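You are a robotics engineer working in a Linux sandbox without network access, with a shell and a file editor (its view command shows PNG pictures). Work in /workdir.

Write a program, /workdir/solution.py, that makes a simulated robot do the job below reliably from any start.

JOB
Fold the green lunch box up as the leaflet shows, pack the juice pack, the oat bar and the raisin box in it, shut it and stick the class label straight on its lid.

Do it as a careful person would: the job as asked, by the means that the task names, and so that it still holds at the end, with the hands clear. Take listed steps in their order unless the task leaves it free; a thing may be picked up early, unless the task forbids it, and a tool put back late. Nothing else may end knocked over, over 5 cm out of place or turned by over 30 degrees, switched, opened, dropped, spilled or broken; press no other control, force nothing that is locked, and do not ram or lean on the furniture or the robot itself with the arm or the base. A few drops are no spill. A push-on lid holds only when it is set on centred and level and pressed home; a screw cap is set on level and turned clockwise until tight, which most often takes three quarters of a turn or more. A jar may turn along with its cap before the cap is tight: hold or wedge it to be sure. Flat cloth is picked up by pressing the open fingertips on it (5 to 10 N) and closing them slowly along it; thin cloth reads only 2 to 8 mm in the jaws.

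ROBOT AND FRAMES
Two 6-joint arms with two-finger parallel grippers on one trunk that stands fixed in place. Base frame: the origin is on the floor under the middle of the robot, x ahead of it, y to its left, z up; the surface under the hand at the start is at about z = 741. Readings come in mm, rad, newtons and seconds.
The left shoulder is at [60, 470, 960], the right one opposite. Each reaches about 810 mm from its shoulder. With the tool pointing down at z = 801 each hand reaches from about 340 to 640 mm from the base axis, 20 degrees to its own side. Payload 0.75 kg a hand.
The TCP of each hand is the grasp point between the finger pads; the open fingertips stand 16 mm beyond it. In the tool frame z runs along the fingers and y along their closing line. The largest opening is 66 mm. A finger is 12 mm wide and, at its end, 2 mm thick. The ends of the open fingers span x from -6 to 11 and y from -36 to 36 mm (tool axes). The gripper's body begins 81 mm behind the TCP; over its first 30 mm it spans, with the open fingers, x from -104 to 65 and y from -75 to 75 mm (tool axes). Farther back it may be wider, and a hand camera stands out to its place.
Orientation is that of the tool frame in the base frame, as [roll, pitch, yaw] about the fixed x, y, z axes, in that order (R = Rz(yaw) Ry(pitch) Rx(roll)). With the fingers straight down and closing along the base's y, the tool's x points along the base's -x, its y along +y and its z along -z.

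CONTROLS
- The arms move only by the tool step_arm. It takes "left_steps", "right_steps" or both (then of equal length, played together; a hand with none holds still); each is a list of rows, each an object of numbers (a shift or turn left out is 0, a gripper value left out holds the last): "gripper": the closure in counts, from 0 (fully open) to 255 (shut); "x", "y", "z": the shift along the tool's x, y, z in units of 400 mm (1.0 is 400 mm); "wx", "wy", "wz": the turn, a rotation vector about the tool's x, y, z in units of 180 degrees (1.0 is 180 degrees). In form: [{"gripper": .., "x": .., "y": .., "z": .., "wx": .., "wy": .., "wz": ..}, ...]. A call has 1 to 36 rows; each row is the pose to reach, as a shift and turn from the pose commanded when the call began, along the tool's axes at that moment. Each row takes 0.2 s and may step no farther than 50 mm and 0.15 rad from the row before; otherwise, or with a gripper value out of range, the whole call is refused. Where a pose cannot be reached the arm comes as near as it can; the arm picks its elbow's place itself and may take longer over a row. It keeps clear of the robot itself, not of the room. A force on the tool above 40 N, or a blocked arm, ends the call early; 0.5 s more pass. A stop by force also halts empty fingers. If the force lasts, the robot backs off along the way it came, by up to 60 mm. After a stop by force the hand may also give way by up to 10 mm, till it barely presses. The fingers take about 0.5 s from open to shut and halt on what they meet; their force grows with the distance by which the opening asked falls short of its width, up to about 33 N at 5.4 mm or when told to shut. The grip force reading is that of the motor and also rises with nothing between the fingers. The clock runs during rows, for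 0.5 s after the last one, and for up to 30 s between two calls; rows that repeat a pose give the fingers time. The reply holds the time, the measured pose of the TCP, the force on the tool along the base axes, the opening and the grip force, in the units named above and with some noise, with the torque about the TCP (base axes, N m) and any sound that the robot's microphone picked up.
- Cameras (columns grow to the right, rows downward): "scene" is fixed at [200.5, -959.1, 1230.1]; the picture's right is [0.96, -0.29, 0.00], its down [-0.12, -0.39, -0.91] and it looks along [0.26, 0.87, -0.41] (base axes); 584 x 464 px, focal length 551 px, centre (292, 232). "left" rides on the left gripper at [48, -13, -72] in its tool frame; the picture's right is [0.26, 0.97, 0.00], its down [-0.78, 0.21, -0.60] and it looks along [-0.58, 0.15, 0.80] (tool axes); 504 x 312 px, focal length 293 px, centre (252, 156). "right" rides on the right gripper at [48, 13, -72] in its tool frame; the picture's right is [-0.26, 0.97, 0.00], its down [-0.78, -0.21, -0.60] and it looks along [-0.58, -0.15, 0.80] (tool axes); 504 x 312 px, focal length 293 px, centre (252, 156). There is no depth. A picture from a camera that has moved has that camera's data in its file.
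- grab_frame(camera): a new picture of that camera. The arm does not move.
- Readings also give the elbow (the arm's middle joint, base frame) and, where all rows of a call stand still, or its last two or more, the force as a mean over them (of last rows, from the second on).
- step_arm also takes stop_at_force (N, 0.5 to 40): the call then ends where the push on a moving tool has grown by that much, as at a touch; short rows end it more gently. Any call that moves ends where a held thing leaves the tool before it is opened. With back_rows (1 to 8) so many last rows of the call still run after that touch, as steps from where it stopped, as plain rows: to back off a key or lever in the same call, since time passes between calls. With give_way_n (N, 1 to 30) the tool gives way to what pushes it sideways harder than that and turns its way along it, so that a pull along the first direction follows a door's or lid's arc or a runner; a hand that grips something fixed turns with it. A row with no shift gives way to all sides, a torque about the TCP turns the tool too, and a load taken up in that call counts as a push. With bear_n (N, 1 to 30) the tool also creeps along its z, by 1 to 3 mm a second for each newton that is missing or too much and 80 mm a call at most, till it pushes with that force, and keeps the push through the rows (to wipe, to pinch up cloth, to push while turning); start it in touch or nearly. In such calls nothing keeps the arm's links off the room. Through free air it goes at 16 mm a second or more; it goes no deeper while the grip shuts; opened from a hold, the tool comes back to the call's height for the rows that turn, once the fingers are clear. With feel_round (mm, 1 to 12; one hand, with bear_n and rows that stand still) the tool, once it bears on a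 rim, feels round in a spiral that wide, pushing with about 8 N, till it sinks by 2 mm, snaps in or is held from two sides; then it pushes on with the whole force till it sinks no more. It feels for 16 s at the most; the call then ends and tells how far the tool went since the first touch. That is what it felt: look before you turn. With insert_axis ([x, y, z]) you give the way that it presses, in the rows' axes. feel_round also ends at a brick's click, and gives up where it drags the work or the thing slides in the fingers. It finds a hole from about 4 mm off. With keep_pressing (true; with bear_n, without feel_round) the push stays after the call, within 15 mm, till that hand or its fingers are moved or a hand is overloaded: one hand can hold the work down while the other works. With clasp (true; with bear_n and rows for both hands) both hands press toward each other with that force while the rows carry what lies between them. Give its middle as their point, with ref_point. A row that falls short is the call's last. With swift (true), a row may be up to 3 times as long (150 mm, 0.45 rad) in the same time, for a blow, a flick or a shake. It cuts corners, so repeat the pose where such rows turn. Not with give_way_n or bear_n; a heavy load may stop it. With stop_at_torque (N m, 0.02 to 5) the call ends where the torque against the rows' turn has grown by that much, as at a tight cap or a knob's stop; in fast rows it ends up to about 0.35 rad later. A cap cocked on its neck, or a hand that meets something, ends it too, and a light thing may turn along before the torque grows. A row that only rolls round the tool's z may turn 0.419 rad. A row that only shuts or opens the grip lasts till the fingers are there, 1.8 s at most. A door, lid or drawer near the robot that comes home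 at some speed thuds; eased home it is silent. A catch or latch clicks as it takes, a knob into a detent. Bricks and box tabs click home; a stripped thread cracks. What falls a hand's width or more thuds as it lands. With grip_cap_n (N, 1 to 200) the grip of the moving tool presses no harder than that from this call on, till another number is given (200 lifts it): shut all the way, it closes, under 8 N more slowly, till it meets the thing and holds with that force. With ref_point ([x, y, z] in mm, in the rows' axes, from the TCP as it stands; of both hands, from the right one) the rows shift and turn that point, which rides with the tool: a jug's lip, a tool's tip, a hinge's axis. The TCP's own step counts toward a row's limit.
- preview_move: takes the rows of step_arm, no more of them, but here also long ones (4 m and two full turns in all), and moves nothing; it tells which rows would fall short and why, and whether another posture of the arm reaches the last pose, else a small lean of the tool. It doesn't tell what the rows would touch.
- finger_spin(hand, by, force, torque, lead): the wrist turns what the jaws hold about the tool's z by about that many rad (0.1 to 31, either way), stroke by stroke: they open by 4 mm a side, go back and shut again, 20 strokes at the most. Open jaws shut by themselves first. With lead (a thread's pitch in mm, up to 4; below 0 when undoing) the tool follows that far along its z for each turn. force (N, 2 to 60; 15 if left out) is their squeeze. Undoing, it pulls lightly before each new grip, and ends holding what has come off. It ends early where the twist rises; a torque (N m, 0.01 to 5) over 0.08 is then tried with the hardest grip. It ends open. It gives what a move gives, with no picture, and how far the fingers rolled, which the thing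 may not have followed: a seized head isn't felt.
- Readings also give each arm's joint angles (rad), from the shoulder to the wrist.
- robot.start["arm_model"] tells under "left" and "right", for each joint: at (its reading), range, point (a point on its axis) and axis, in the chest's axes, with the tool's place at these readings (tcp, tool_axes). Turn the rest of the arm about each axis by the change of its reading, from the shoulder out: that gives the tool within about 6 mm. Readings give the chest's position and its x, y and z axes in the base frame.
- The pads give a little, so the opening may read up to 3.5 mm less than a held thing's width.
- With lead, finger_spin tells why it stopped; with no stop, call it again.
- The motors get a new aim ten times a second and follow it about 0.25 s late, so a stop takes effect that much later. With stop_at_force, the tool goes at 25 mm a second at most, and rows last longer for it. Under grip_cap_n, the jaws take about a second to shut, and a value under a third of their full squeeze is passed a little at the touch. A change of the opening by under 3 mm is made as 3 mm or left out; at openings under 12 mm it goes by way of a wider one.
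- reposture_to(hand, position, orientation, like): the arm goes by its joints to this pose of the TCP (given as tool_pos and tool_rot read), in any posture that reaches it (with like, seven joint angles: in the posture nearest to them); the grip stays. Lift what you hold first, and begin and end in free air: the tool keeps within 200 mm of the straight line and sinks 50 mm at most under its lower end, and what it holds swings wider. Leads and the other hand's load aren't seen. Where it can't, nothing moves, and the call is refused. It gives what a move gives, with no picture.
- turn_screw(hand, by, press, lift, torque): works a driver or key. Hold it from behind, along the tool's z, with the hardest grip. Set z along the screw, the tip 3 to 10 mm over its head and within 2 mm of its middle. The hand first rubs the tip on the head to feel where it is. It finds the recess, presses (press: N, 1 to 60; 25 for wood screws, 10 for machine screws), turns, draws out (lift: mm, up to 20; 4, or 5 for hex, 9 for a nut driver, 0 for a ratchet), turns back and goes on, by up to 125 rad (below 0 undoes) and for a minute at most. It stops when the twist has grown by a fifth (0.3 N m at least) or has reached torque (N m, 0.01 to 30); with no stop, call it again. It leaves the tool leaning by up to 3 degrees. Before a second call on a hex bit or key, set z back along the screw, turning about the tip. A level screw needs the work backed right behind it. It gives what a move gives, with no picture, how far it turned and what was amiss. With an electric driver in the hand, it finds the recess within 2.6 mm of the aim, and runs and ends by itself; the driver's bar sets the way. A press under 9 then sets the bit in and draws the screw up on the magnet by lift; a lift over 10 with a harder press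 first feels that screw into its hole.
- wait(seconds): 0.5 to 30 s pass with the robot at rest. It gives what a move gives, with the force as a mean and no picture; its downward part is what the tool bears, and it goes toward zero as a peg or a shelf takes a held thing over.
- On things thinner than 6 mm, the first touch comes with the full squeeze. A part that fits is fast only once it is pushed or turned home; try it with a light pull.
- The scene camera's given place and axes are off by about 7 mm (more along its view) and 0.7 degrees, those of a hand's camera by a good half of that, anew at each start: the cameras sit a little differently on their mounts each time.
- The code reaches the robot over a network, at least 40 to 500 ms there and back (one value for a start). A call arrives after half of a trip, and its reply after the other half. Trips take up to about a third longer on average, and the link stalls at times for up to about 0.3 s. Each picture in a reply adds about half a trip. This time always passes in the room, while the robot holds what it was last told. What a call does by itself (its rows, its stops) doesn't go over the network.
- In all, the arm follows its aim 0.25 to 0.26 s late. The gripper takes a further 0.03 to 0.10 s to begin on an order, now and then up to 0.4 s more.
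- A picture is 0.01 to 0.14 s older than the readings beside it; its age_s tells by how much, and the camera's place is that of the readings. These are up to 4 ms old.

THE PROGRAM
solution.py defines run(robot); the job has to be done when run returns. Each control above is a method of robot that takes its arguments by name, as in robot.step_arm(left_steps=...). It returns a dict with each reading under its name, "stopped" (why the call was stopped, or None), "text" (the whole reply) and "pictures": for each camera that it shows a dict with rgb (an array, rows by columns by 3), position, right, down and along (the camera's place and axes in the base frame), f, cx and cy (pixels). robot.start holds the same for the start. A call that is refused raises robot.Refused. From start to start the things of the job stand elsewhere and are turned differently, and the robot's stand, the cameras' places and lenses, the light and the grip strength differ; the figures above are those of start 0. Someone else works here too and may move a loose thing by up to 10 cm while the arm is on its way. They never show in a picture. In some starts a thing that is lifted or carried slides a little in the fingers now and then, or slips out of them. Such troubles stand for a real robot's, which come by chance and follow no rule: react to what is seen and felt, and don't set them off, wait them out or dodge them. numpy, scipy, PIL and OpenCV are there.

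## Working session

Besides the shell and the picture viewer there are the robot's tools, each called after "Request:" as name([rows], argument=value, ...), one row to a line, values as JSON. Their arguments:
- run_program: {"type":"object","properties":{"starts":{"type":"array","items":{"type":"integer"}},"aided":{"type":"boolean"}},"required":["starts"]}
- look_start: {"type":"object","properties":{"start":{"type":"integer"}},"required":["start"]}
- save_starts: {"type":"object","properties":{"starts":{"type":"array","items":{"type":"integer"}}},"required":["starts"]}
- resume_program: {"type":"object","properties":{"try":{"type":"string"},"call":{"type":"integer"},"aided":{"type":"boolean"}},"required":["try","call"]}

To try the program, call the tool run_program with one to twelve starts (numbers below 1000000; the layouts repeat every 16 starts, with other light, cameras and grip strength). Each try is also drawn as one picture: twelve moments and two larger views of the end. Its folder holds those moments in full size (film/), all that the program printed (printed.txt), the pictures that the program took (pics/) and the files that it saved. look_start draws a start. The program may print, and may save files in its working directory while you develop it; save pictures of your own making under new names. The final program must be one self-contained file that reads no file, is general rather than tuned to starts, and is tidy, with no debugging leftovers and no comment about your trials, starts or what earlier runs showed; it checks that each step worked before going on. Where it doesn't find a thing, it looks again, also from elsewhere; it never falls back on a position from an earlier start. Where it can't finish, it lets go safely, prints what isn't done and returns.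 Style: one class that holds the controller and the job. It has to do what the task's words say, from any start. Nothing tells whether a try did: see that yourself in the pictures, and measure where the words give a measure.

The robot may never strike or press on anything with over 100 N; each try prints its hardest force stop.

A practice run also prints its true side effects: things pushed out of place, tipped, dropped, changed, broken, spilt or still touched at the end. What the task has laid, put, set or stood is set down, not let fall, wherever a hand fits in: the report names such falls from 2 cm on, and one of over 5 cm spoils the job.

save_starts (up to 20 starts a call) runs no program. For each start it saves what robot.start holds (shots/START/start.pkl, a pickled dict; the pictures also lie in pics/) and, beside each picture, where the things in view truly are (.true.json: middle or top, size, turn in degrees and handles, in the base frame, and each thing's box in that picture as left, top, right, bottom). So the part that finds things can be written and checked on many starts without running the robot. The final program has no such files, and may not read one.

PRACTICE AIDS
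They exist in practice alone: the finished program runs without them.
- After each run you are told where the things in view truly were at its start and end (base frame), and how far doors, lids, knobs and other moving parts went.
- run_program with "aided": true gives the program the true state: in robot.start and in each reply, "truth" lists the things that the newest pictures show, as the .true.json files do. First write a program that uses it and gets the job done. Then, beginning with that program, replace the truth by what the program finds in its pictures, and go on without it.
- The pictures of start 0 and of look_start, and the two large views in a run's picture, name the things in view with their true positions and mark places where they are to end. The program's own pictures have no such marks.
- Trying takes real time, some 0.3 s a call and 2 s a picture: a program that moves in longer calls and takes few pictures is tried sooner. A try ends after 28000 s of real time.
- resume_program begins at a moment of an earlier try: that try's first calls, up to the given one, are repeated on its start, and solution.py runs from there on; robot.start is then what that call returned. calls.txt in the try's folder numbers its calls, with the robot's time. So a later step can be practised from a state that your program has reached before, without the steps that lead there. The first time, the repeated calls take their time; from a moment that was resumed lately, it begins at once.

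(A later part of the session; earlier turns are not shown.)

```bash
cd /workdir/runs; cut -c1-120 134*/out.txt | head -70
```

```text
obs0 815 sr ok 112/118 mv 1 0  | d[-4.9  1.7  3.1] 0.8 t0 fr=91 ba=91 lid=55 fl=53 rt=78 ri=101
DO 812 t1682 drag box r 0 90 @403 -317 -148 r375/-172
obs1 823 sr ok 122/130 mv 12 7  | fr=91 lid=55 ri=101
obs2 827 sr ok 100/105 mv 1 -0  | fr=91 lid=55 ri=101
DO 824 t1707 drag box r 0 -90 @439 -367 -141 r392/-156
obs3 834 sr ok 101/104 mv 5 0  | fr=91 ba=91 lid=55 ri=101 rw=88
obs4 839 sr ok 100/104 mv 2 -0  | d[-6.2 -0.7  3.1] 1.1 t0 fr=91 ba=91 lid=55 ri=101
DO 835 t1726 fold flap r 81 0 1 @476 -368 -141 r428/-155
  > 841 t1729 w29.9 p0 box -6 -1 1 0 fr=91 ba=91 lid=55 fl=53 lfe=90 lbe=90 lo=90 lt=82 li=98 lw=88 rfe=90 rbe=90 ro=90 
  > 843 t1731 w3.7 p0 box -6 -2 1 0 lid=52 fl=42
  > 845 t1734 w2.1 p6 box -4 29 1 0 ba=90 lid=26 fl=62 lw=83
  > 848 t1747 w23.9 p0 box -5 1 1 0 lid=33 fl=53 lw=86
  > 850 t1749 w66.0 p0 box -5 1 1 0 rw=85
obs5 854 srr ok 161/210 mv 2 0 fl:91 rw:86 | d[-6.  -1.1  3.1] 0.7 t0 lid=33 fl=53 rt=78 ri=101
  = 856 t1753 w66.0 p0 box -6 -1 1 0
Setback in shutting the lid: there is no room to fold the flap
obs6 860 sr ok 149/183 mv 1 0 lid:62 fl:88 | d[-6.6 -1.7  3.1] 0.6 t0 lid=33 fl=53 rt=78 ri=101
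Setback in shutting the lid: there is no room to fold the flap
obs7 865 sr ok 129/160 mv 0 -0 fl:85 | d[-6.3 -2.1  3.1] 0.7 t0 lid=33 fl=53 rt=78 ri=101
Setback in shutting the lid: there is no room to fold the flap
obs8 870 sr ok 118/146 mv 1 0 fl:83 | d[-5.5 -1.8  3.1] 0.7 t0 lid=33 fl=53
Setback in shutting the lid: there is no room to fold the flap
obs9 873 sr ok 104/131 mv 0 -0  | d[-5.4 -1.9  3.1] 0.7 t0 lid=33 fl=53
obs10 876 srr ok 236/287 mv 1 -0 fl:123 | d[-5.7 -1.4  3. ] 0.8 t0 lid=33 fl=53 rt=78 ri=101
Not done: shutting the lid
Not done: sticking the label on
Not done: pressing the label down
== MARK end 878 t 1836.4 cpu 66
```

```bash
cd /workdir/dev; cat > _e.py <<'E'
from ed import *
rep("""        return self.bending('flap', plan, choices(peak=(90 - back,), lean=(0, 30, -30, 60, -60), flip=(1, -1)),
                            self.carried_by('lid'), push=6, early=True)""","""        def act(legs, **_):
            made = self.lead(legs, push=6, early=True)
            self.expect(dict(zip(('lid', 'flap'), rest if made else (lid, flap))), 30)

        return Stroke('fold the flap', plan, act, choices(lean=(0, 30, -30, 60, -60), flip=(1, -1)), self.carried_by('lid'))""")
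rep("""        back = max(lid - 48, -10)

        def plan(peak, lean, flip):""","""        back = max(lid - 48, -10)
        rest = max(lid - 22, 0), self.spring_back(90 - back)

        def plan(lean, flip):""")
rep("""(back, peak)], [(max(lid - 22, 0), self.spring_back(peak))])""","""(back, 90 - back)], [rest])""")
rep("""        keys = [(lid, -36) for lid in (18, 26, 34, 44, 54, 61, 68)] + [(73, -55), (77, -85), (83, -95), (90, -102)]
""","""        start = max(self.angle('lid') + 6, 10)
        keys = [(lid, -36) for lid in (start + 8, 26, 34, 44, 54, 61, 68) if lid >= start + 8] + [(73, -55), (77, -85), (83, -95), (90, -102)]
""")
rep("""enter=[at(10, vec(height, 10)""","""enter=[at(start, vec(height, 10)""")
rep("""            def pushing(lid, angle, lean, opening):
                return at(lid, polar""","""            def pushing(lid, angle, lean, opening):
                return at(start + lid, polar""")
rep("""((10, max(self.angle('flap'), 60), -20, 56), (12, 88, -25, 56), (15, 108, -34, 50))""","""((0, max(self.angle('flap'), 60), -20, 56), (2, 88, -25, 56), (5, 108, -34, 50))""")
rep("""self.angle('flap') < 38 or self.angle('lid') > 16""","""self.angle('flap') < 38 or self.angle('lid') > 40""")
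E
python3 _e.py; python3 build.py 134_start4 s835 <<'E'
def test(j):
    j.watch=('shut','fold'); j.run()
E
```

```text
resume 134_start4 835
```

Request:
resume_program(try="134_start4", call=835, aided=true)

```text
start 4: the program ran to its end; ended at 1902 s after 130 calls; force stops 0; side effects: none; picture: runs/135_start4/film.png
truly, at the start (base frame, mm): green lunch box middle [355.0, -97.0, 744.0], turned -100.0 degrees; juice pack middle [627.0, -315.0, 758.0], turned 110.0 degrees; green lunch box inside top [359.0, -98.0, 746.0], turned -100.0 degrees; oat bar middle [361.0, -508.0, 751.0], turned -81.0 degrees; raisin box middle [355.0, -367.0, 752.0], turned -63.0 degrees; class label middle [623.0, 246.0, 818.0], turned -86.0 degrees; green lunch box left outer wall middle [377.0, 29.0, 744.0], turned to -0.0 degrees (shut 90.0, open 0.0); green lunch box left wall top middle [382.0, 60.0, 744.0], turned to 0.0 degrees (shut 90.0, open 0.0); green lunch box left front ear middle [295.0, 33.0, 744.0], turned to -0.0 degrees (shut 90.0, open 0.0); green lunch box left inner wall middle [387.0, 92.0, 744.0], turned to 0.0 degrees (shut 90.0, open 0.0); green lunch box right inner wall middle [323.0, -286.0, 744.0], turned to 0.0 degrees (shut 90.0, open 0.0); green lunch box right wall top middle [329.0, -255.0, 744.0], turned to 0.0 degrees (shut 90.0, open 0.0); green lunch box left back ear middle [456.0, 6.0, 744.0], turned to 0.0 degrees (shut 90.0, open 0.0); green lunch box right outer wall middle [334.0, -223.0, 744.0], turned to -0.0 degrees (shut 90.0, open 0.0); green lunch box front wall middle [274.0, -83.0, 744.0], turned to -0.0 degrees (shut 90.0, open 0.0); green lunch box right back ear middle [416.0, -228.0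, 744.0], turned to 0.0 degrees (shut 90.0, open 0.0)
truly, at the end (base frame, mm): juice pack middle [514.0, -492.0, 761.0], turned 31.0 degrees; green lunch box inside top [565.0, -461.0, 746.0], turned -142.0 degrees; oat bar middle [567.0, -455.0, 754.0], turned 37.0 degrees; class label middle [623.0, 246.0, 818.0], turned -86.0 degrees; green lunch box right lid wing middle [491.0, -509.0, 814.0], turned to 88.0 degrees (shut 90.0, open 0.0); green lunch box tuck flap middle [526.0, -412.0, 851.0], turned to 52.8 degrees (shut 90.0, open 0.0); green lunch box right wall top middle [487.0, -516.0, 803.0], turned to 78.1 degrees (shut 90.0, open 0.0); green lunch box right outer wall middle [484.0, -518.0, 774.0], turned to 89.6 degrees (shut 90.0, open 0.0); green lunch box right inner wall middle [490.0, -514.0, 775.0], turned to 101.1 degrees (shut 90.0, open 0.0); green lunch box lid middle [568.0, -465.0, 831.0], turned to 55.3 degrees (shut 90.0, open 0.0); green lunch box front wall middle [530.0, -416.0, 773.0], turned to 91.0 degrees (shut 90.0, open 0.0); green lunch box back wall middle [595.0, -500.0, 773.0], turned to 91.3 degrees (shut 90.0, open 0.0); green lunch box left lid wing middle [630.0, -402.0, 814.0], turned to 88.0 degrees (shut 90.0, open 0.0); green lunch box left wall top middle [638.0, -400.0, 803.0], turned to 81.7 degrees (shut 90.0, open 0.0)
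truly, parts that move: green lunch box left outer wall turns from 90 (shut) to 0 (open) degrees: -0 at the start, -0 to 89.6 on the way, 89.6 at the end; green lunch box left wall top turns from 90 (shut) to 0 (open) degrees: 0 at the start, 0 to 81.7 on the way, 81.7 at the end; green lunch box left front ear turns from 90 (shut) to 0 (open) degrees: -0 at the start, -0 to -0 on the way, -0 at the end; green lunch box left inner wall turns from 90 (shut) to 0 (open) degrees: 0 at the start, 0 to 97.6 on the way, 97.5 at the end; green lunch box right inner wall turns from 90 (shut) to 0 (open) degrees: 0 at the start, 0 to 101.1 on the way, 101.1 at the end; green lunch box right wall top turns from 90 (shut) to 0 (open) degrees: 0 at the start, 0 to 78.1 on the way, 78.1 at the end; green lunch box left back ear turns from 90 (shut) to 0 (open) degrees: 0 at the start, 0 to 0 on the way, 0 at the end; green lunch box right outer wall turns from 90 (shut) to 0 (open) degrees: -0 at the start, -0 to 89.7 on the way, 89.6 at the end
```

```bash
cd /workdir/runs; cut -c1-100 135*/out.txt | head -50
```

```text
obs0 839 sr ok 101/105 mv 2 -0 fl:51 | d[-6.3 -1.2  3.1] 1.2 t0 fr=91 ba=91 lid=55 fl=53 rt=78 ri=10
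DO 835 t1725 fold flap r 0 1 @476 -369 -141 r428/-155
  > 841 t1729 w29.9 p0 box -6 -1 1 0 fr=91 ba=91 lid=55 fl=53 lfe=90 lbe=90 lo=90 lt=82 li=98 lw=88 
  > 843 t1731 w3.7 p0 box -6 -3 1 0 lid=52 fl=43
  > 845 t1734 w3.5 p6 box -5 30 0 0 ba=90 lid=27 fl=57 lw=83
  > 848 t1746 w23.9 p0 box -6 -0 2 0 lid=33 fl=53 lw=86
  > 850 t1748 w66.0 p0 box -6 -0 2 0 rw=85
obs1 854 srr ok 192/208 mv 2 1 lid:31 fl:53 rw:85 | d[-5.8 -2.   3. ] 1.2 t0 lw=86 rt=78 ri=101
  = 856 t1753 w66.0 p0 box -6 -2 1 0
obs2 859 sr ok 94/104 mv 1 0  | d[-6.5 -2.3  3. ] 1.1 t0 rt=78 ri=101
DO 856 t1759 shut lid r 0 0 1 @476 -371 -140 r428/-153
  > 863 t1764 w55.9 p0 box -6 -2 1 0 lid=39 fl=58 rw=87
  > 865 t1766 w56.1 p0 box -7 3 2 0 lid=47 fl=73 lw=88
  > 867 t1768 w50.4 p0 box -8 13 1 0 lid=54
obs3 871 sr ok 96/100 mv 17 0 lid:55 fl:72 | d[-6.5 -0.4  3. ] -0.2 t0 lw=88 ri=101 rw=88
  > 873 t1773 w27.6 p0 box -7 -0 0 0 lid=62
obs4 875 sr ok 76/80 mv 21 -0 lid:62 fl:80 | fl=74 lw=88
  > 877 t1776 w27.6 p0 box -5 -21 0 0 lid=67
  > 879 t1778 w27.4 p0 box -5 -21 0 0 lid=72
  > 881 t1779 w27.6 p4 box -5 -21 0 0 lid=74
  > 883 t1780 w40.9 p4 box -5 -21 0 0 ba=91 lid=76 fl=67
  > 885 t1783 w40.9 p4 box -5 -21 0 0 lid=79
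  > 887 t1784 w40.9 p4 box -5 -21 0 0 lid=84
  > 889 t1786 w39.8 p4 box -5 -21 0 0 lid=86 fl=51
  > 891 t1787 w39.8 p10 box -5 -21 0 0 fl=44
  > 893 t1788 w39.6 p14 box -5 -21 0 0 fl=40
  > 896 t1800 w40.7 p0 box -5 -21 0 0 lid=55 fl=53
obs5 900 srr ok 240/259 mv 22 1 lid:56 fl:55 rw:89 | fr=91 fl=53 lw=88 rt=78 ri=101
  = 902 t1803 w65.8 p0 box -4 -42 -1 0
obs6 906 sr ok 112/120 mv 0 -0 fl:53 | d[-5.9  0.4  3.1] 0.2 t0 fr=91 lw=88 rt=78 ri=101 rw=88
DO 902 t1817 fold flap r 0 -1 @518 -414 -139 r462/-146
  > 910 t1823 w2.1 p0 box -7 1 -1 0 fl=35
  > 912 t1826 w2.1 p6 box -5 34 -1 0 ba=90 lid=28 fl=60 lw=83 rw=83
  > 915 t1839 w23.9 p0 box -6 2 -1 0 lid=33 fl=53 lw=86 rw=85
obs7 918 sr ok 134/141 mv 3 -2 fl:52 | d[-6.2 -1.3  3.1] 0.8 t0 lw=86 rt=78 ri=101 rw=85
  = 920 t1841 w65.5 p0 box -6 -1 1 0
obs8 923 sr ok 95/104 mv 2 -0  | d[-7.6 -2.4  3.2] 0.9 t0 lw=86 rt=78 ri=101 rw=85
DO 920 t1852 shut lid r 0 0 1 @520 -418 -141 r463/-147
  > 927 t1857 w55.4 p0 box -8 -2 1 0 lid=40 fl=59 rw=87
  > 929 t1859 w55.7 p0 box -8 3 0 0 lid=47 fl=73 lw=88
  > 931 t1861 w49.9 p0 box -7 13 0 0 lid=54
obs9 935 sr ok 92/97 mv 17 -0 lid:55 fl:75 | d[-7.3 -0.2  3.2] -0.6 t0 lw=88 ri=101
  > 937 t1866 w26.9 p0 box -7 -0 -1 0 lid=62 fl=76
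obs10 939 sr ok 75/78 mv 21 0 lid:63 fl:79 | fl=76 lw=88
  > 941 t1869 w26.9 p0 box -7 -21 -1 0 lid=68
  > 943 t1871 w26.9 p0 box -7 -21 -1 0 lid=73
  > 945 t1872 w41.2 p0 box -7 -21 -1 0 lid=75 fl=67
  > 947 t1875 w40.9 p0 box -7 -21 -1 0 ba=91 lid=78
  > 949 t1876 w40.9 p0 box -7 -21 -1 0 lid=83
  > 951 t1878 w40.2 p0 box -7 -21 -1 0 lid=85 fl=55
```

```bash
cd /workdir/dev; cat > _e.py <<'E'
from ed import *
rep("""        covered = self.angle('lid') > 30
        spot = vec(0, 0, LID_TOP) if covered else""","""        spot = vec(0, 0, LID_TOP) if 'lid' in self.done else""")
rep("""variants if covered or not self.packed else []))""","""variants if 'lid' in self.done or not self.packed else []))""")
put('80','''
    def curling_flap(self):
        def plan(peak, lean, flip):
            ways = self.there_and_back(lambda lid, angle: self.pose_of('flap', {'lid': lid, 'flap': angle}),
                                       [(self.angle('lid'), self.angle('flap')), (-10, peak)], [(0, self.spring_back(peak))])
            edge = (0.7 * lean, 271.3) if abs(lean) < 45 else (77 * np.sign(lean), 265)
            return self.grip_legs('flap', edge, 90 - lean, flip, *ways, depth=24)

        return self.bending('flap', plan, choices(peak=(100,), lean=(0, 30, -30, 60, -60), flip=(1, -1)), push=6, early=True)

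    def lid_strokes(self):
        """The strokes that can come next in shutting the box."""
        if self.angle('lid') > 40:
            raise Setback('the lid has sunk too far for the flap to be tucked in')
        wings = [self.turning_wing(side, leans) for leans, enough in (((60, 48), 76), ((15, 30, 0), 40))
                 for side in SIDES if self.angle(f'{side} wing') < enough]
        return wings or [self.curling_flap() if self.angle('flap') < 38 else self.tucking()]
''')
rep("""(start + 8, 26, 34, 44, 54, 61, 68) if""","""(start + 8, 26, 34, 44, 53, 59, 65, 68) if""")
rep("""                if lid < 60:
                    self.track({'lid': lid - 5, 'flap': 114 if lid < 50 else 122}, 6)
                    legs = plan(np.clip(self.opening[self.hand] + (self.angle('flap') - 122) / 1.6, 27, 41), **place)""",
"""                if lid < 68:
                    self.track({'lid': lid - 5, 'flap': 114 if lid < 50 else 121}, 6)
                    legs = plan(np.clip(self.opening[self.hand] + (self.angle('flap') - 121) / 1.7, 27, 41), **place)""")
E
python3 _e.py; python3 build.py 132_start4 s732 <<'E'
def test(j):
    j.watch=('shut',); j.perform(*j.lid_strokes()); j.wait(20); j.angles()
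E
grep "DO.*shut" ../runs/132_start42/out.txt ../runs/128_start27/out.txt
```

```text
resume 132_start4 732
../runs/132_start42/out.txt:DO 752 t1511 shut lid r 0 0 -1 @395 -282 17 r384/-12
../runs/128_start27/out.txt:DO 721 t1545 shut lid r 0 20 1 @523 -414 -86 r466/-93
```

Request:
resume_program(try="132_start4", call=732, aided=true)

```text
start 4: the program ran to its end; ended at 1640 s after 69 calls; force stops 0; side effects: none; picture: runs/136_start4/film.png
truly, at the start (base frame, mm): green lunch box middle [355.0, -97.0, 744.0], turned -100.0 degrees; juice pack middle [627.0, -315.0, 758.0], turned 110.0 degrees; green lunch box inside top [359.0, -98.0, 746.0], turned -100.0 degrees; oat bar middle [361.0, -508.0, 751.0], turned -81.0 degrees; raisin box middle [355.0, -367.0, 752.0], turned -63.0 degrees; class label middle [623.0, 246.0, 818.0], turned -86.0 degrees; green lunch box left outer wall middle [377.0, 29.0, 744.0], turned to -0.0 degrees (shut 90.0, open 0.0); green lunch box left wall top middle [382.0, 60.0, 744.0], turned to 0.0 degrees (shut 90.0, open 0.0); green lunch box left front ear middle [295.0, 33.0, 744.0], turned to -0.0 degrees (shut 90.0, open 0.0); green lunch box left inner wall middle [387.0, 92.0, 744.0], turned to 0.0 degrees (shut 90.0, open 0.0); green lunch box right inner wall middle [323.0, -286.0, 744.0], turned to 0.0 degrees (shut 90.0, open 0.0); green lunch box right wall top middle [329.0, -255.0, 744.0], turned to 0.0 degrees (shut 90.0, open 0.0); green lunch box left back ear middle [456.0, 6.0, 744.0], turned to 0.0 degrees (shut 90.0, open 0.0); green lunch box right outer wall middle [334.0, -223.0, 744.0], turned to -0.0 degrees (shut 90.0, open 0.0); green lunch box front wall middle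 [274.0, -83.0, 744.0], turned to -0.0 degrees (shut 90.0, open 0.0); green lunch box right back ear middle [416.0, -228.0, 744.0], turned to 0.0 degrees (shut 90.0, open 0.0)
truly, at the end (base frame, mm): green lunch box middle [409.0, -318.0, 744.0], turned -147.0 degrees; class label middle [623.0, 246.0, 818.0], turned -86.0 degrees; green lunch box right wall top middle [328.0, -369.0, 803.0], turned to 78.1 degrees (shut 90.0, open 0.0); green lunch box right front ear middle [312.0, -344.0, 772.0], turned to 89.5 degrees (shut 90.0, open 0.0); green lunch box right lid wing middle [335.0, -365.0, 782.0], turned to 88.9 degrees (shut 90.0, open 0.0); green lunch box right inner wall middle [332.0, -367.0, 775.0], turned to 101.0 degrees (shut 90.0, open 0.0); green lunch box right outer wall middle [326.0, -371.0, 774.0], turned to 89.6 degrees (shut 90.0, open 0.0); green lunch box lid middle [409.0, -318.0, 803.0], turned to 87.8 degrees (shut 90.0, open 0.0); green lunch box tuck flap middle [381.0, -275.0, 778.0], turned to 91.7 degrees (shut 90.0, open 0.0); green lunch box right back ear middle [344.0, -394.0, 771.0], turned to 89.5 degrees (shut 90.0, open 0.0); green lunch box front wall middle [379.0, -272.0, 773.0], turned to 89.1 degrees (shut 90.0, open 0.0); green lunch box back wall middle [437.0, -363.0, 773.0], turned to 91.3 degrees (shut 90.0, open 0.0); green lunch box left wall top middle [489.0, -267.0, 803.0], turned to 81.7 degrees (shut 90.0, open 0.0); green lunch box left lid wing middle [482.0, -270.0, 782.0], turned to 88.9 degrees (shut 90.0, open 0.0); green lunch box left front ear middle [472.0, -241.0, 772.0], turned to 89.5 degrees (shut 90.0, open 0.0); green lunch box left inner wall middle [485.0, -269.0, 775.0], turned to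 97.6 degrees (shut 90.0, open 0.0)
truly, parts that move: green lunch box left outer wall turns from 90 (shut) to 0 (open) degrees: -0 at the start, -0.2 to 91.5 on the way, 89.6 at the end; green lunch box left wall top turns from 90 (shut) to 0 (open) degrees: 0 at the start, -0.1 to 94.8 on the way, 81.7 at the end; green lunch box left front ear turns from 90 (shut) to 0 (open) degrees: -0 at the start, -17.4 to 142.7 on the way, 89.5 at the end; green lunch box left inner wall turns from 90 (shut) to 0 (open) degrees: 0 at the start, -0.3 to 104.1 on the way, 97.6 at the end; green lunch box right inner wall turns from 90 (shut) to 0 (open) degrees: 0 at the start, 0 to 119.6 on the way, 101 at the end; green lunch box right wall top turns from 90 (shut) to 0 (open) degrees: 0 at the start, 0 to 79.6 on the way, 78.1 at the end; green lunch box left back ear turns from 90 (shut) to 0 (open) degrees: 0 at the start, -1.5 to 127.4 on the way, 89.5 at the end; green lunch box right outer wall turns from 90 (shut) to 0 (open) degrees: -0 at the start, -0 to 90.7 on the way, 89.6 at the end
```

```bash
cd /workdir/runs; cut -c1-80 136*/out.txt | tail -n +8 | head -50
```

```text
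obs1 749 sr ok 85/95 mv 5 0 fl:109 | d[-5.6  0.8  3. ] 0.8 t0 ba=91 lid=11 rt=78
  > 751 t1553 w42.3 p6 box -6 1 1 0 lid=19
obs2 753 sr ok 90/99 mv 2 -1 lid:23 fl:111 | d[-4.6  2.8  3. ] 1.6 t0 ba=91 lid=
  > 755 t1556 w42.6 p6 box -4 1 2 0 lid=28 lw=85 rw=84
obs3 757 sr ok 84/89 mv 3 0 lid:32 fl:110 | d[-5.4  3.3  3. ] 1.1 t0 ba=91 lid=2
  > 759 t1559 w42.3 p6 box -5 3 1 0 lid=42 fl=107 lw=88 rw=88
obs4 761 sr ok 92/103 mv 1 0 lid:45 fl:107 | d[-4.8  3.7  3. ] 1.1 t0 ba=91 lid=
  > 763 t1562 w34.5 p6 box -5 3 1 0 lid=51 fl=118
obs5 765 sr ok 88/91 mv 1 0 lid:54 fl:116 | d[-6.3  2.4  3. ] 0.9 t0 ba=91 lid=5
  ! 766 stopped in row 2 (right hand): the held thing left the tool
  > 767 t1565 w29.0 p0 box -5 2 1 0 lid=56 fl=128
obs6 771 sr ok 82/84 mv 1 -0 lid:59 fl:124 | d[-6.1  2.8  3. ] 1.4 t0 ba=91 lid=
  > 773 t1569 w28.3 p6 box -5 2 1 0 lid=60
  > 775 t1570 w28.8 p10 box -6 3 1 0 fl=124
obs7 777 sr ok 73/77 mv 0 0 lid:65 fl:123 | d[-6.5  2.7  3. ] 1.3 t0 ba=91 lid=6
  > 779 t1573 w28.8 p10 box -7 3 1 0 lid=65
  > 781 t1575 w41.9 p10 box -6 4 1 0 lid=67 fl=104
  > 783 t1577 w41.4 p10 box -6 4 1 0 lid=74 fl=102
  > 785 t1578 w41.4 p10 box -6 4 1 0 lid=80 fl=99
  > 787 t1580 w41.2 p10 box -6 4 1 0 lid=86 fl=94
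  > 789 t1581 w41.4 p14 box -6 4 1 0 lid=88
  > 792 t1592 w41.4 p0 box -6 4 1 0 fl=92
obs8 797 srr ok 199/219 mv 4 0 tip:-1 lid:82 | d[-5.2 -0.4  3.1] 1.2 t0 lid=88 f
  = 799 t1596 w66.0 p0 box -5 -0 1 0
   now fr=89 ba=91 lid=88 fl=92 lfe=90 lbe=90 lo=90 lt=82 li=98 lw=89 rfe=90 rbe
== MARK end 801 t 1639.5 cpu 27
```

```bash
cd /workdir/dev; cat > _e.py <<'E'
from ed import *
rep("""                    self.track({'lid': lid - 5, 'flap': 114 if lid < 50 else 121}, 6)
                    legs = plan(np.clip(self.opening[self.hand] + (self.angle('flap') - 121) / 1.7, 27, 41), **place)""",
"""                    self.track({'lid': lid - 5, 'flap': 115}, 6)
                    lack = (121 if lid < 50 else 117) - self.angle('flap')
                    legs = plan(np.clip(self.opening[self.hand] - lack / 1.7, 27, 41), **place)""")
E
python3 _e.py; python3 build.py < std.py
```

```text
(no output)
```

Request:
run_program(starts=[21,40,45,46,48,49,50,51], aided=true)

```text
start 21: the program ran to its end; ended at 1291 s after 682 calls; force stops 0; side effects: none; picture: runs/137_start21/film.png
truly, at the start (base frame, mm): green lunch box middle [339.0, 361.0, 749.0], turned -39.0 degrees; juice pack middle [656.0, 225.0, 763.0], turned 80.0 degrees; green lunch box inside top [341.0, 365.0, 751.0], turned -39.0 degrees; oat bar middle [691.0, 366.0, 756.0], turned -83.0 degrees; raisin box middle [554.0, 603.0, 757.0], turned -116.0 degrees; class label middle [141.0, 721.0, 823.0], turned -24.0 degrees; label feeder middle [158.0, 760.0, 785.0], turned -24.0 degrees; green lunch box right front ear middle [379.0, 223.0, 749.0], turned to -0.0 degrees (shut 90.0, open 0.0); green lunch box front wall middle [286.0, 298.0, 749.0], turned to 0.0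 degrees (shut 90.0, open 0.0); green lunch box right inner wall middle [487.0, 240.0, 749.0], turned to 0.0 degrees (shut 90.0, open 0.0); green lunch box right wall top middle [462.0, 260.0, 749.0], turned to 0.0 degrees (shut 90.0, open 0.0); green lunch box right outer wall middle [437.0, 280.0, 749.0], turned to -0.0 degrees (shut 90.0, open 0.0); green lunch box left lid wing middle [360.0, 558.0, 749.0], turned to 0.0 degrees (shut 90.0, open 0.0); leaflet middle [560.0, 798.0, 880.0], turned -28.0 degrees; green lunch box left inner wall middle [191.0, 483.0, 749.0], turned to 0.0 degrees (shut 90.0, open 0.0)
truly, at the end (base frame, mm): class label middle [377.0, 480.0, 807.0], turned -72.0 degrees; green lunch box lid middle [387.0, 467.0, 805.0], turned to 91.5 degrees (shut 90.0, open 0.0); green lunch box right wall top middle [359.0, 558.0, 808.0], turned to 83.6 degrees (shut 90.0, open 0.0); green lunch box right lid wing middle [361.0, 550.0, 784.0], turned to 89.0 degrees (shut 90.0, open 0.0); green lunch box right inner wall middle [360.0, 555.0, 779.0], turned to 95.7 degrees (shut 90.0, open 0.0); green lunch box right outer wall middle [358.0, 561.0, 778.0], turned to 89.6 degrees (shut 90.0, open 0.0); green lunch box left wall top middle [417.0, 377.0, 808.0], turned to 78.9 degrees (shut 90.0, open 0.0); green lunch box left lid wing middle [413.0, 384.0, 784.0], turned to 89.0 degrees (shut 90.0, open 0.0); green lunch box tuck flap middle [437.0, 483.0, 777.0], turned to 88.0 degrees (shut 90.0, open 0.0); green lunch box front wall middle [440.0, 484.0, 778.0], turned to 89.4 degrees (shut 90.0, open 0.0); green lunch box left inner wall middle [416.0, 380.0, 780.0], turned to 100.3 degrees (shut 90.0, open 0.0); green lunch box left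 outer wall middle [418.0, 374.0, 778.0], turned to 89.6 degrees (shut 90.0, open 0.0); label feeder middle [158.0, 760.0, 785.0], turned -24.0 degrees
truly, parts that move: green lunch box right front ear turns from 90 (shut) to 0 (open) degrees: -0 at the start, -44.8 to 141.5 on the way, 89.5 at the end; green lunch box front wall turns from 90 (shut) to 0 (open) degrees: 0 at the start, -1.9 to 152.5 on the way, 89.4 at the end; green lunch box right inner wall turns from 90 (shut) to 0 (open) degrees: 0 at the start, 0 to 99.8 on the way, 95.7 at the end; green lunch box right wall top turns from 90 (shut) to 0 (open) degrees: 0 at the start, 0 to 95.9 on the way, 83.6 at the end; green lunch box right outer wall turns from 90 (shut) to 0 (open) degrees: -0 at the start, -0 to 91.1 on the way, 89.6 at the end; green lunch box left lid wing turns from 90 (shut) to 0 (open) degrees: 0 at the start, -12.8 to 140 on the way, 89 at the end; green lunch box left inner wall turns from 90 (shut) to 0 (open) degrees: 0 at the start, 0 to 114.4 on the way, 100.3 at the end; green lunch box left back ear turns from 90 (shut) to 0 (open) degrees: 0 at the start, -3.6 to 129.4 on the way, 89.5 at the end

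start 40: the program ran to its end; ended at 1624 s after 724 calls; force stops 0; side effects: none; picture: runs/137_start40/film.png
truly, at the start (base frame, mm): green lunch box middle [424.0, 144.0, 733.0], turned -81.0 degrees; juice pack middle [398.0, -207.0, 746.0], turned -101.0 degrees; green lunch box inside top [428.0, 144.0, 734.0], turned -81.0 degrees; oat bar middle [669.0, -127.0, 740.0], turned 177.0 degrees; raisin box middle [550.0, -76.0, 740.0], turned 85.0 degrees; class label middle [511.0, 490.0, 806.0], turned -110.0 degrees; green lunch box left outer wall middle [405.0, 270.0, 733.0], turned to -0.0 degrees (shut 90.0, open 0.0); green lunch box left wall top middle [400.0, 302.0, 733.0], turned to 0.0 degrees (shut 90.0, open 0.0); green lunch box left back ear middle [487.0, 273.0, 733.0], turned to 0.0 degrees (shut 90.0, open 0.0); green lunch box left inner wall middle [395.0, 333.0, 733.0], turned to 0.0 degrees (shut 90.0, open 0.0); green lunch box left front ear middle [325.0, 249.0, 733.0], turned to -0.0 degrees (shut 90.0, open 0.0); green lunch box back wall middle [506.0, 156.0, 733.0], turned to -0.0 degrees (shut 90.0, open 0.0); green lunch box left lid wing middle [571.0, 276.0, 733.0], turned to 0.0 degrees (shut 90.0, open 0.0); green lunch box front wall middle [342.0, 131.0, 733.0], turned to 0.0 degrees (shut 90.0, open 0.0); green lunch box lid middle [587.0, 169.0, 733.0], turned to -0.0 degrees (shut 90.0, open 0.0); label feeder middle [551.0, 475.0, 769.0], turned -110.0 degrees
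truly, at the end (base frame, mm): green lunch box middle [425.0, 143.0, 733.0], turned -100.0 degrees; juice pack middle [421.0, 84.0, 749.0], turned -101.0 degrees; green lunch box inside top [429.0, 142.0, 734.0], turned -100.0 degrees; oat bar middle [430.0, 145.0, 743.0], turned 80.0 degrees; raisin box middle [454.0, 192.0, 743.0], turned 81.0 degrees; class label middle [511.0, 490.0, 806.0], turned -110.0 degrees; green lunch box left lid wing middle [469.0, 226.0, 843.0], turned to 84.0 degrees (shut 90.0, open 0.0); green lunch box left wall top middle [440.0, 237.0, 791.0], turned to 81.8 degrees (shut 90.0, open 0.0); label feeder middle [551.0, 475.0, 769.0], turned -110.0 degrees; green lunch box left outer wall middle [441.0, 240.0, 762.0], turned to 89.6 degrees (shut 90.0, open 0.0); green lunch box left inner wall middle [440.0, 233.0, 763.0], turned to 97.4 degrees (shut 90.0, open 0.0); green lunch box tuck flap middle [453.0, 138.0, 910.0], turned to 53.1 degrees (shut 90.0, open 0.0); green lunch box front wall middle [372.0, 152.0, 761.0], turned to 90.5 degrees (shut 90.0, open 0.0); green lunch box lid middle [475.0, 134.0, 843.0], turned to 1.1 degrees (shut 90.0, open 0.0)
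truly, parts that move: green lunch box left outer wall turns from 90 (shut) to 0 (open) degrees: -0 at the start, -1.6 to 90.5 on the way, 89.6 at the end; green lunch box left wall top turns from 90 (shut) to 0 (open) degrees: 0 at the start, 0 to 84.4 on the way, 81.8 at the end; green lunch box left back ear turns from 90 (shut) to 0 (open) degrees: 0 at the start, -5.4 to 111.6 on the way, 89.5 at the end; green lunch box left inner wall turns from 90 (shut) to 0 (open) degrees: 0 at the start, 0 to 118.5 on the way, 97.4 at the end; green lunch box left front ear turns from 90 (shut) to 0 (open) degrees: -0 at the start, -13.9 to 142.1 on the way, 89.5 at the end; green lunch box back wall turns from 90 (shut) to 0 (open) degrees: -0 at the start, -0.1 to 139.8 on the way, 90.8 at the end; green lunch box left lid wing turns from 90 (shut) to 0 (open) degrees: 0 at the start, -18.1 to 141.9 on the way, 84 at the end; green lunch box front wall turns from 90 (shut) to 0 (open) degrees: 0 at the start, 0 to 141.9 on the way, 90.5 at the end

start 45: the program ran to its end; ended at 1927 s after 852 calls; force stops 1, the hardest at 40 N; side effects: none; picture: runs/137_start45/film.png
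truly, at the start (base frame, mm): green lunch box middle [467.0, -110.0, 743.0], turned 72.0 degrees; juice pack middle [402.0, -459.0, 757.0], turned -95.0 degrees; green lunch box inside top [463.0, -109.0, 745.0], turned 72.0 degrees; oat bar middle [545.0, -427.0, 750.0], turned 31.0 degrees; raisin box middle [312.0, -292.0, 751.0], turned 53.0 degrees; class label middle [544.0, 301.0, 817.0], turned -64.0 degrees; green lunch box lid middle [310.0, -60.0, 743.0], turned to -0.0 degrees (shut 90.0, open 0.0); green lunch box tuck flap middle [236.0, -37.0, 743.0], turned to -0.0 degrees (shut 90.0, open 0.0); green lunch box right lid wing middle [343.0, 43.0, 743.0], turned to 0.0 degrees (shut 90.0, open 0.0); green lunch box back wall middle [388.0, -85.0, 743.0], turned to -0.0 degrees (shut 90.0, open 0.0); green lunch box right back ear middle [425.0, 28.0, 743.0], turned to 0.0 degrees (shut 90.0, open 0.0); green lunch box left lid wing middle [277.0, -163.0, 743.0], turned to 0.0 degrees (shut 90.0, open 0.0); green lunch box left back ear middle [353.0, -198.0, 743.0], turned to 0.0 degrees (shut 90.0, open 0.0); green lunch box right outer wall middle [506.0, 11.0, 743.0], turned to -0.0 degrees (shut 90.0, open 0.0); green lunch box right wall top middle [516.0, 42.0, 743.0], turned to 0.0 degrees (shut 90.0, open 0.0); green lunch box left inner wall middle [409.0, -293.0, 743.0], turned to 0.0 degrees (shut 90.0, open 0.0)
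truly, at the end (base frame, mm): class label middle [376.0, -112.0, 801.0], turned -100.0 degrees; green lunch box left wall top middle [359.0, -219.0, 802.0], turned to 81.2 degrees (shut 90.0, open 0.0); green lunch box left outer wall middle [358.0, -222.0, 773.0], turned to 89.6 degrees (shut 90.0, open 0.0); green lunch box left inner wall middle [359.0, -215.0, 774.0], turned to 98.0 degrees (shut 90.0, open 0.0); green lunch box left lid wing middle [359.0, -211.0, 778.0], turned to 89.0 degrees (shut 90.0, open 0.0); label feeder middle [583.0, 319.0, 779.0], turned -64.0 degrees; green lunch box lid middle [375.0, -125.0, 799.0], turned to 91.5 degrees (shut 90.0, open 0.0); green lunch box back wall middle [323.0, -115.0, 772.0], turned to 91.0 degrees (shut 90.0, open 0.0)
truly, parts that move: green lunch box lid turns from 90 (shut) to 0 (open) degrees: -0 at the start, -5.3 to 91.5 on the way, 91.5 at the end; green lunch box tuck flap turns from 90 (shut) to 0 (open) degrees: -0 at the start, -6.1 to 121 on the way, 88 at the end; green lunch box right lid wing turns from 90 (shut) to 0 (open) degrees: 0 at the start, -8.9 to 139.7 on the way, 89 at the end; green lunch box back wall turns from 90 (shut) to 0 (open) degrees: -0 at the start, -0.1 to 139.4 on the way, 91 at the end; green lunch box right back ear turns from 90 (shut) to 0 (open) degrees: 0 at the start, -3.2 to 129.5 on the way, 89.5 at the end; green lunch box left lid wing turns from 90 (shut) to 0 (open) degrees: 0 at the start, -0.4 to 140.1 on the way, 89 at the end; green lunch box left back ear turns from 90 (shut) to 0 (open) degrees: 0 at the start, -6.8 to 129.9 on the way, 89.5 at the end; green lunch box right outer wall turns from 90 (shut) to 0 (open) degrees: -0 at the start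, -0 to 90.9 on the way, 89.6 at the end

start 46: the program ran to its end; ended at 1494 s after 695 calls; force stops 0; side effects: none; picture: runs/137_start46/film.png
truly, at the start (base frame, mm): green lunch box middle [398.0, -5.0, 735.0], turned -124.0 degrees; juice pack middle [394.0, -435.0, 748.0], turned -129.0 degrees; green lunch box inside top [401.0, -7.0, 736.0], turned -124.0 degrees; oat bar middle [329.0, -311.0, 742.0], turned -66.0 degrees; raisin box middle [515.0, -309.0, 742.0], turned -7.0 degrees; class label middle [666.0, 338.0, 809.0], turned -118.0 degrees; green lunch box front wall middle [330.0, 41.0, 735.0], turned to 0.0 degrees (shut 90.0, open 0.0); green lunch box left front ear middle [397.0, 139.0, 735.0], turned to -0.0 degrees (shut 90.0, open 0.0); green lunch box right front ear middle [264.0, -58.0, 735.0], turned to -0.0 degrees (shut 90.0, open 0.0); green lunch box left outer wall middle [469.0, 101.0, 735.0], turned to -0.0 degrees (shut 90.0, open 0.0); green lunch box right outer wall middle [327.0, -111.0, 735.0], turned to -0.0 degrees (shut 90.0, open 0.0); green lunch box back wall middle [467.0, -52.0, 735.0], turned to -0.0 degrees (shut 90.0, open 0.0); green lunch box right inner wall middle [291.0, -164.0, 735.0], turned to 0.0 degrees (shut 90.0, open 0.0); green lunch box right back ear middle [399.0, -149.0, 735.0], turned to 0.0 degrees (shut 90.0, open 0.0); green lunch box left wall top middle [488.0, 127.0, 735.0], turned to 0.0 degrees (shut 90.0, open 0.0); green lunch box right wall top middle [309.0, -138.0, 735.0], turned to 0.0 degrees (shut 90.0, open 0.0)
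truly, at the end (base frame, mm): green lunch box middle [407.0, -317.0, 735.0], turned 125.0 degrees; juice pack middle [433.0, -594.0, 748.0], turned 117.0 degrees; green lunch box inside top [404.0, -319.0, 736.0], turned 125.0 degrees; oat bar middle [306.0, -596.0, 742.0], turned 114.0 degrees; raisin box middle [563.0, -578.0, 742.0], turned 123.0 degrees; class label middle [666.0, 338.0, 809.0], turned -118.0 degrees; green lunch box tuck flap middle [358.0, -351.0, 923.0], turned to 0.0 degrees (shut 90.0, open 0.0); green lunch box lid middle [360.0, -350.0, 845.0], turned to 0.0 degrees (shut 90.0, open 0.0); green lunch box left lid wing middle [421.0, -438.0, 846.0], turned to 0.1 degrees (shut 90.0, open 0.0); green lunch box right lid wing middle [296.0, -263.0, 846.0], turned to -8.5 degrees (shut 90.0, open 0.0); green lunch box back wall middle [362.0, -348.0, 764.0], turned to 87.9 degrees (shut 90.0, open 0.0); green lunch box left wall top middle [462.0, -395.0, 793.0], turned to 87.3 degrees (shut 90.0, open 0.0); green lunch box left inner wall middle [460.0, -392.0, 765.0], turned to 92.0 degrees (shut 90.0, open 0.0); green lunch box left outer wall middle [464.0, -397.0, 764.0], turned to 89.5 degrees (shut 90.0, open 0.0); green lunch box right back ear middle [326.0, -254.0, 763.0], turned to 83.9 degrees (shut 90.0, open 0.0); green lunch box left front ear middle [487.0, -377.0, 763.0], turned to 89.5 degrees (shut 90.0, open 0.0)
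truly, parts that move: green lunch box front wall turns from 90 (shut) to 0 (open) degrees: 0 at the start, 0 to 149.6 on the way, 88.3 at the end; green lunch box left front ear turns from 90 (shut) to 0 (open) degrees: -0 at the start, -33.5 to 142.2 on the way, 89.5 at the end; green lunch box right front ear turns from 90 (shut) to 0 (open) degrees: -0 at the start, -32.5 to 141.4 on the way, 84.2 at the end; green lunch box left outer wall turns from 90 (shut) to 0 (open) degrees: -0 at the start, -1.1 to 90.6 on the way, 89.5 at the end; green lunch box right outer wall turns from 90 (shut) to 0 (open) degrees: -0 at the start, -0 to 91.3 on the way, 45.2 at the end; green lunch box back wall turns from 90 (shut) to 0 (open) degrees: -0 at the start, -0 to 139.9 on the way, 87.9 at the end; green lunch box right inner wall turns from 90 (shut) to 0 (open) degrees: 0 at the start, 0 to 1.3 on the way, 0.8 at the end; green lunch box right back ear turns from 90 (shut) to 0 (open) degrees: 0 at the start, -6.7 to 129.6 on the way, 83.9 at the end

start 48: the program ran to its end; ended at 1813 s after 843 calls; force stops 0; side effects: none; picture: runs/137_start48/film.png
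truly, at the start (base frame, mm): green lunch box middle [346.0, -134.0, 751.0], turned -60.0 degrees; juice pack middle [426.0, -389.0, 765.0], turned 12.0 degrees; green lunch box inside top [350.0, -132.0, 753.0], turned -60.0 degrees; oat bar middle [534.0, -466.0, 758.0], turned 138.0 degrees; raisin box middle [294.0, -412.0, 759.0], turned 49.0 degrees; class label middle [629.0, 252.0, 825.0], turned -122.0 degrees; green lunch box left outer wall middle [282.0, -24.0, 751.0], turned to -0.0 degrees (shut 90.0, open 0.0); green lunch box left wall top middle [266.0, 4.0, 751.0], turned to 0.0 degrees (shut 90.0, open 0.0); green lunch box left front ear middle [216.0, -72.0, 751.0], turned to -0.0 degrees (shut 90.0, open 0.0); green lunch box left inner wall middle [250.0, 32.0, 751.0], turned to 0.0 degrees (shut 90.0, open 0.0); green lunch box left back ear middle [358.0, 9.0, 751.0], turned to 0.0 degrees (shut 90.0, open 0.0); green lunch box front wall middle [274.0, -176.0, 751.0], turned to 0.0 degrees (shut 90.0, open 0.0); green lunch box back wall middle [418.0, -93.0, 751.0], turned to -0.0 degrees (shut 90.0, open 0.0); green lunch box left lid wing middle [435.0, 42.0, 751.0], turned to 0.0 degrees (shut 90.0, open 0.0); green lunch box lid middle [489.0, -52.0, 751.0], turned to -0.0 degrees (shut 90.0, open 0.0); green lunch box right outer wall middle [410.0, -245.0, 751.0], turned to -0.0 degrees (shut 90.0, open 0.0)
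truly, at the end (base frame, mm): class label middle [460.0, 6.0, 809.0], turned -162.0 degrees
truly, parts that move: green lunch box left outer wall turns from 90 (shut) to 0 (open) degrees: -0 at the start, -0 to 90.9 on the way, 89.6 at the end; green lunch box left wall top turns from 90 (shut) to 0 (open) degrees: 0 at the start, -0.1 to 84 on the way, 81.9 at the end; green lunch box left front ear turns from 90 (shut) to 0 (open) degrees: -0 at the start, -11.7 to 141.5 on the way, 89.5 at the end; green lunch box left inner wall turns from 90 (shut) to 0 (open) degrees: 0 at the start, -0.2 to 110.9 on the way, 97.3 at the end; green lunch box left back ear turns from 90 (shut) to 0 (open) degrees: 0 at the start, -1.9 to 127.5 on the way, 89.5 at the end; green lunch box front wall turns from 90 (shut) to 0 (open) degrees: 0 at the start, -0.5 to 142 on the way, 89.3 at the end; green lunch box back wall turns from 90 (shut) to 0 (open) degrees: -0 at the start, -0 to 139.8 on the way, 91.2 at the end; green lunch box left lid wing turns from 90 (shut) to 0 (open) degrees: 0 at the start, 0 to 140.7 on the way, 89 at the end

start 49: the program ran to its end; ended at 1920 s after 963 calls; force stops 0; side effects: none; picture: runs/137_start49/film.png
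truly, at the start (base frame, mm): green lunch box middle [406.0, 114.0, 737.0], turned 100.0 degrees; juice pack middle [401.0, -222.0, 751.0], turned -45.0 degrees; green lunch box inside top [402.0, 113.0, 739.0], turned 100.0 degrees; oat bar middle [571.0, -124.0, 744.0], turned -66.0 degrees; raisin box middle [315.0, -150.0, 745.0], turned -80.0 degrees; class label middle [277.0, 546.0, 811.0], turned -69.0 degrees; green lunch box left back ear middle [345.0, -17.0, 737.0], turned to 0.0 degrees (shut 90.0, open 0.0); green lunch box left inner wall middle [438.0, -75.0, 737.0], turned to 0.0 degrees (shut 90.0, open 0.0); green lunch box left wall top middle [433.0, -44.0, 737.0], turned to 0.0 degrees (shut 90.0, open 0.0); green lunch box left lid wing middle [261.0, -20.0, 737.0], turned to 0.0 degrees (shut 90.0, open 0.0); green lunch box left outer wall middle [427.0, -12.0, 737.0], turned to -0.0 degrees (shut 90.0, open 0.0); green lunch box right outer wall middle [385.0, 240.0, 737.0], turned to -0.0 degrees (shut 90.0, open 0.0); green lunch box right wall top middle [379.0, 271.0, 737.0], turned to 0.0 degrees (shut 90.0, open 0.0); green lunch box right back ear middle [306.0, 217.0, 737.0], turned to 0.0 degrees (shut 90.0, open 0.0); green lunch box back wall middle [324.0, 100.0, 737.0], turned to -0.0 degrees (shut 90.0, open 0.0); green lunch box right inner wall middle [374.0, 303.0, 737.0], turned to 0.0 degrees (shut 90.0, open 0.0)
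truly, at the end (base frame, mm): class label middle [403.0, 131.0, 794.0], turned 67.0 degrees; label feeder middle [317.0, 561.0, 773.0], turned -69.0 degrees; green lunch box left inner wall middle [296.0, 181.0, 767.0], turned to 96.0 degrees (shut 90.0, open 0.0); leaflet middle [609.0, 384.0, 868.0], turned -56.0 degrees; green lunch box back wall middle [401.0, 193.0, 766.0], turned to 91.1 degrees (shut 90.0, open 0.0); green lunch box lid middle [380.0, 144.0, 793.0], turned to 91.5 degrees (shut 90.0, open 0.0)
truly, parts that move: green lunch box left back ear turns from 90 (shut) to 0 (open) degrees: 0 at the start, -3.7 to 131.5 on the way, 89.5 at the end; green lunch box left inner wall turns from 90 (shut) to 0 (open) degrees: 0 at the start, 0 to 101.4 on the way, 96 at the end; green lunch box left wall top turns from 90 (shut) to 0 (open) degrees: 0 at the start, 0 to 97.3 on the way, 83.2 at the end; green lunch box left lid wing turns from 90 (shut) to 0 (open) degrees: 0 at the start, -14.4 to 142.9 on the way, 89 at the end; green lunch box left outer wall turns from 90 (shut) to 0 (open) degrees: -0 at the start, -0 to 91.5 on the way, 89.6 at the end; green lunch box right outer wall turns from 90 (shut) to 0 (open) degrees: -0 at the start, -1.5 to 91.4 on the way, 89.6 at the end; green lunch box right wall top turns from 90 (shut) to 0 (open) degrees: 0 at the start, 0 to 82 on the way, 80.5 at the end; green lunch box right back ear turns from 90 (shut) to 0 (open) degrees: 0 at the start, -1.5 to 130.2 on the way, 89.5 at the end

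start 50: the program ran to its end; ended at 1787 s after 871 calls; force stops 0; side effects: none; picture: runs/137_start50/film.png
truly, at the start (base frame, mm): green lunch box middle [302.0, -466.0, 746.0], turned -105.0 degrees; green lunch box inside top [306.0, -467.0, 747.0], turned -105.0 degrees; oat bar middle [399.0, -766.0, 753.0], turned -96.0 degrees; raisin box middle [277.0, -877.0, 753.0], turned 8.0 degrees; class label middle [656.0, -323.0, 820.0], turned -143.0 degrees; green lunch box left outer wall middle [334.0, -342.0, 746.0], turned to -0.0 degrees (shut 90.0, open 0.0); green lunch box left wall top middle [342.0, -311.0, 746.0], turned to 0.0 degrees (shut 90.0, open 0.0); green lunch box left front ear middle [253.0, -330.0, 746.0], turned to -0.0 degrees (shut 90.0, open 0.0); green lunch box left back ear middle [411.0, -372.0, 746.0], turned to 0.0 degrees (shut 90.0, open 0.0); green lunch box left inner wall middle [351.0, -280.0, 746.0], turned to 0.0 degrees (shut 90.0, open 0.0); green lunch box front wall middle [222.0, -445.0, 746.0], turned to 0.0 degrees (shut 90.0, open 0.0); green lunch box back wall middle [382.0, -487.0, 746.0], turned to -0.0 degrees (shut 90.0, open 0.0); green lunch box left lid wing middle [489.0, -403.0, 746.0], turned to 0.0 degrees (shut 90.0, open 0.0); green lunch box lid middle [461.0, -507.0, 746.0], turned to -0.0 degrees (shut 90.0, open 0.0); green lunch box right outer wall middle [270.0, -589.0, 746.0], turned to -0.0 degrees (shut 90.0, open 0.0); green lunch box right front ear middle [193.0, -560.0, 746.0], turned to -0.0 degrees (shut 90.0, open 0.0)
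truly, at the end (base frame, mm): class label middle [342.0, -557.0, 803.0], turned 96.0 degrees; green lunch box right wall top middle [331.0, -474.0, 805.0], turned to 81.5 degrees (shut 90.0, open 0.0); green lunch box lid middle [339.0, -569.0, 802.0], turned to 91.4 degrees (shut 90.0, open 0.0); green lunch box right outer wall middle [331.0, -470.0, 775.0], turned to 89.6 degrees (shut 90.0, open 0.0); green lunch box front wall middle [394.0, -564.0, 775.0], turned to 89.3 degrees (shut 90.0, open 0.0); green lunch box left wall top middle [348.0, -663.0, 805.0], turned to 78.1 degrees (shut 90.0, open 0.0); green lunch box left inner wall middle [348.0, -660.0, 777.0], turned to 101.0 degrees (shut 90.0, open 0.0)
truly, parts that move: green lunch box left outer wall turns from 90 (shut) to 0 (open) degrees: -0 at the start, -0.3 to 91.8 on the way, 89.6 at the end; green lunch box left wall top turns from 90 (shut) to 0 (open) degrees: 0 at the start, 0 to 80.1 on the way, 78.1 at the end; green lunch box left front ear turns from 90 (shut) to 0 (open) degrees: -0 at the start, -18.5 to 140.4 on the way, 89.5 at the end; green lunch box left back ear turns from 90 (shut) to 0 (open) degrees: 0 at the start, -1.6 to 127.4 on the way, 89.5 at the end; green lunch box left inner wall turns from 90 (shut) to 0 (open) degrees: 0 at the start, 0 to 113.3 on the way, 101 at the end; green lunch box front wall turns from 90 (shut) to 0 (open) degrees: 0 at the start, -1.9 to 143.6 on the way, 89.3 at the end; green lunch box back wall turns from 90 (shut) to 0 (open) degrees: -0 at the start, -0 to 138.9 on the way, 91.1 at the end; green lunch box left lid wing turns from 90 (shut) to 0 (open) degrees: 0 at the start, -0.1 to 140 on the way, 89 at the end

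start 51: the program ran to its end; ended at 237 s after 116 calls; force stops 0; side effects: none; picture: runs/137_start51/film.png
truly, at the start (base frame, mm): green lunch box middle [354.0, -8.0, 736.0], turned -39.0 degrees; juice pack middle [376.0, -325.0, 749.0], turned 147.0 degrees; green lunch box inside top [357.0, -5.0, 737.0], turned -39.0 degrees; oat bar middle [660.0, -250.0, 743.0], turned 114.0 degrees; raisin box middle [551.0, -313.0, 743.0], turned 36.0 degrees; class label middle [263.0, 394.0, 810.0], turned -63.0 degrees; green lunch box left back ear middle [313.0, 130.0, 736.0], turned to 0.0 degrees (shut 90.0, open 0.0); green lunch box back wall middle [406.0, 57.0, 736.0], turned to -0.0 degrees (shut 90.0, open 0.0); green lunch box left outer wall middle [255.0, 72.0, 736.0], turned to -0.0 degrees (shut 90.0, open 0.0); green lunch box left lid wing middle [373.0, 188.0, 736.0], turned to 0.0 degrees (shut 90.0, open 0.0); green lunch box left wall top middle [230.0, 92.0, 736.0], turned to 0.0 degrees (shut 90.0, open 0.0); green lunch box lid middle [457.0, 120.0, 736.0], turned to -0.0 degrees (shut 90.0, open 0.0); green lunch box left inner wall middle [205.0, 112.0, 736.0], turned to 0.0 degrees (shut 90.0, open 0.0); green lunch box left front ear middle [211.0, 3.0, 736.0], turned to -0.0 degrees (shut 90.0, open 0.0); green lunch box front wall middle [303.0, -73.0, 736.0], turned to 0.0 degrees (shut 90.0, open 0.0); green lunch box right front ear middle [396.0, -146.0, 736.0], turned to -0.0 degrees (shut 90.0, open 0.0)
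truly, at the end (base frame, mm): green lunch box middle [354.0, -8.0, 736.0], turned -39.0 degrees; juice pack middle [376.0, -325.0, 749.0], turned 147.0 degrees; green lunch box inside top [357.0, -5.0, 737.0], turned -39.0 degrees; oat bar middle [734.0, -213.0, 743.0], turned 115.0 degrees; raisin box middle [551.0, -313.0, 743.0], turned 36.0 degrees; class label middle [263.0, 394.0, 810.0], turned -63.0 degrees; label feeder middle [301.0, 414.0, 772.0], turned -63.0 degrees; green lunch box left lid wing middle [373.0, 188.0, 736.0], turned to 0.0 degrees (shut 90.0, open 0.0)
truly, parts that move: green lunch box left back ear turns from 90 (shut) to 0 (open) degrees: 0 at the start, 0 to 0 on the way, 0 at the end; green lunch box back wall turns from 90 (shut) to 0 (open) degrees: -0 at the start, -0 to -0 on the way, -0 at the end; green lunch box left outer wall turns from 90 (shut) to 0 (open) degrees: -0 at the start, -0 to -0 on the way, -0 at the end; green lunch box left lid wing turns from 90 (shut) to 0 (open) degrees: 0 at the start, 0 to 0 on the way, 0 at the end; green lunch box left wall top turns from 90 (shut) to 0 (open) degrees: 0 at the start, 0 to 0 on the way, 0 at the end; green lunch box lid turns from 90 (shut) to 0 (open) degrees: -0 at the start, -0 to -0 on the way, -0 at the end; green lunch box left inner wall turns from 90 (shut) to 0 (open) degrees: 0 at the start, 0 to 0 on the way, 0 at the end; green lunch box left front ear turns from 90 (shut) to 0 (open) degrees: -0 at the start, -0 to -0 on the way, -0 at the end
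```

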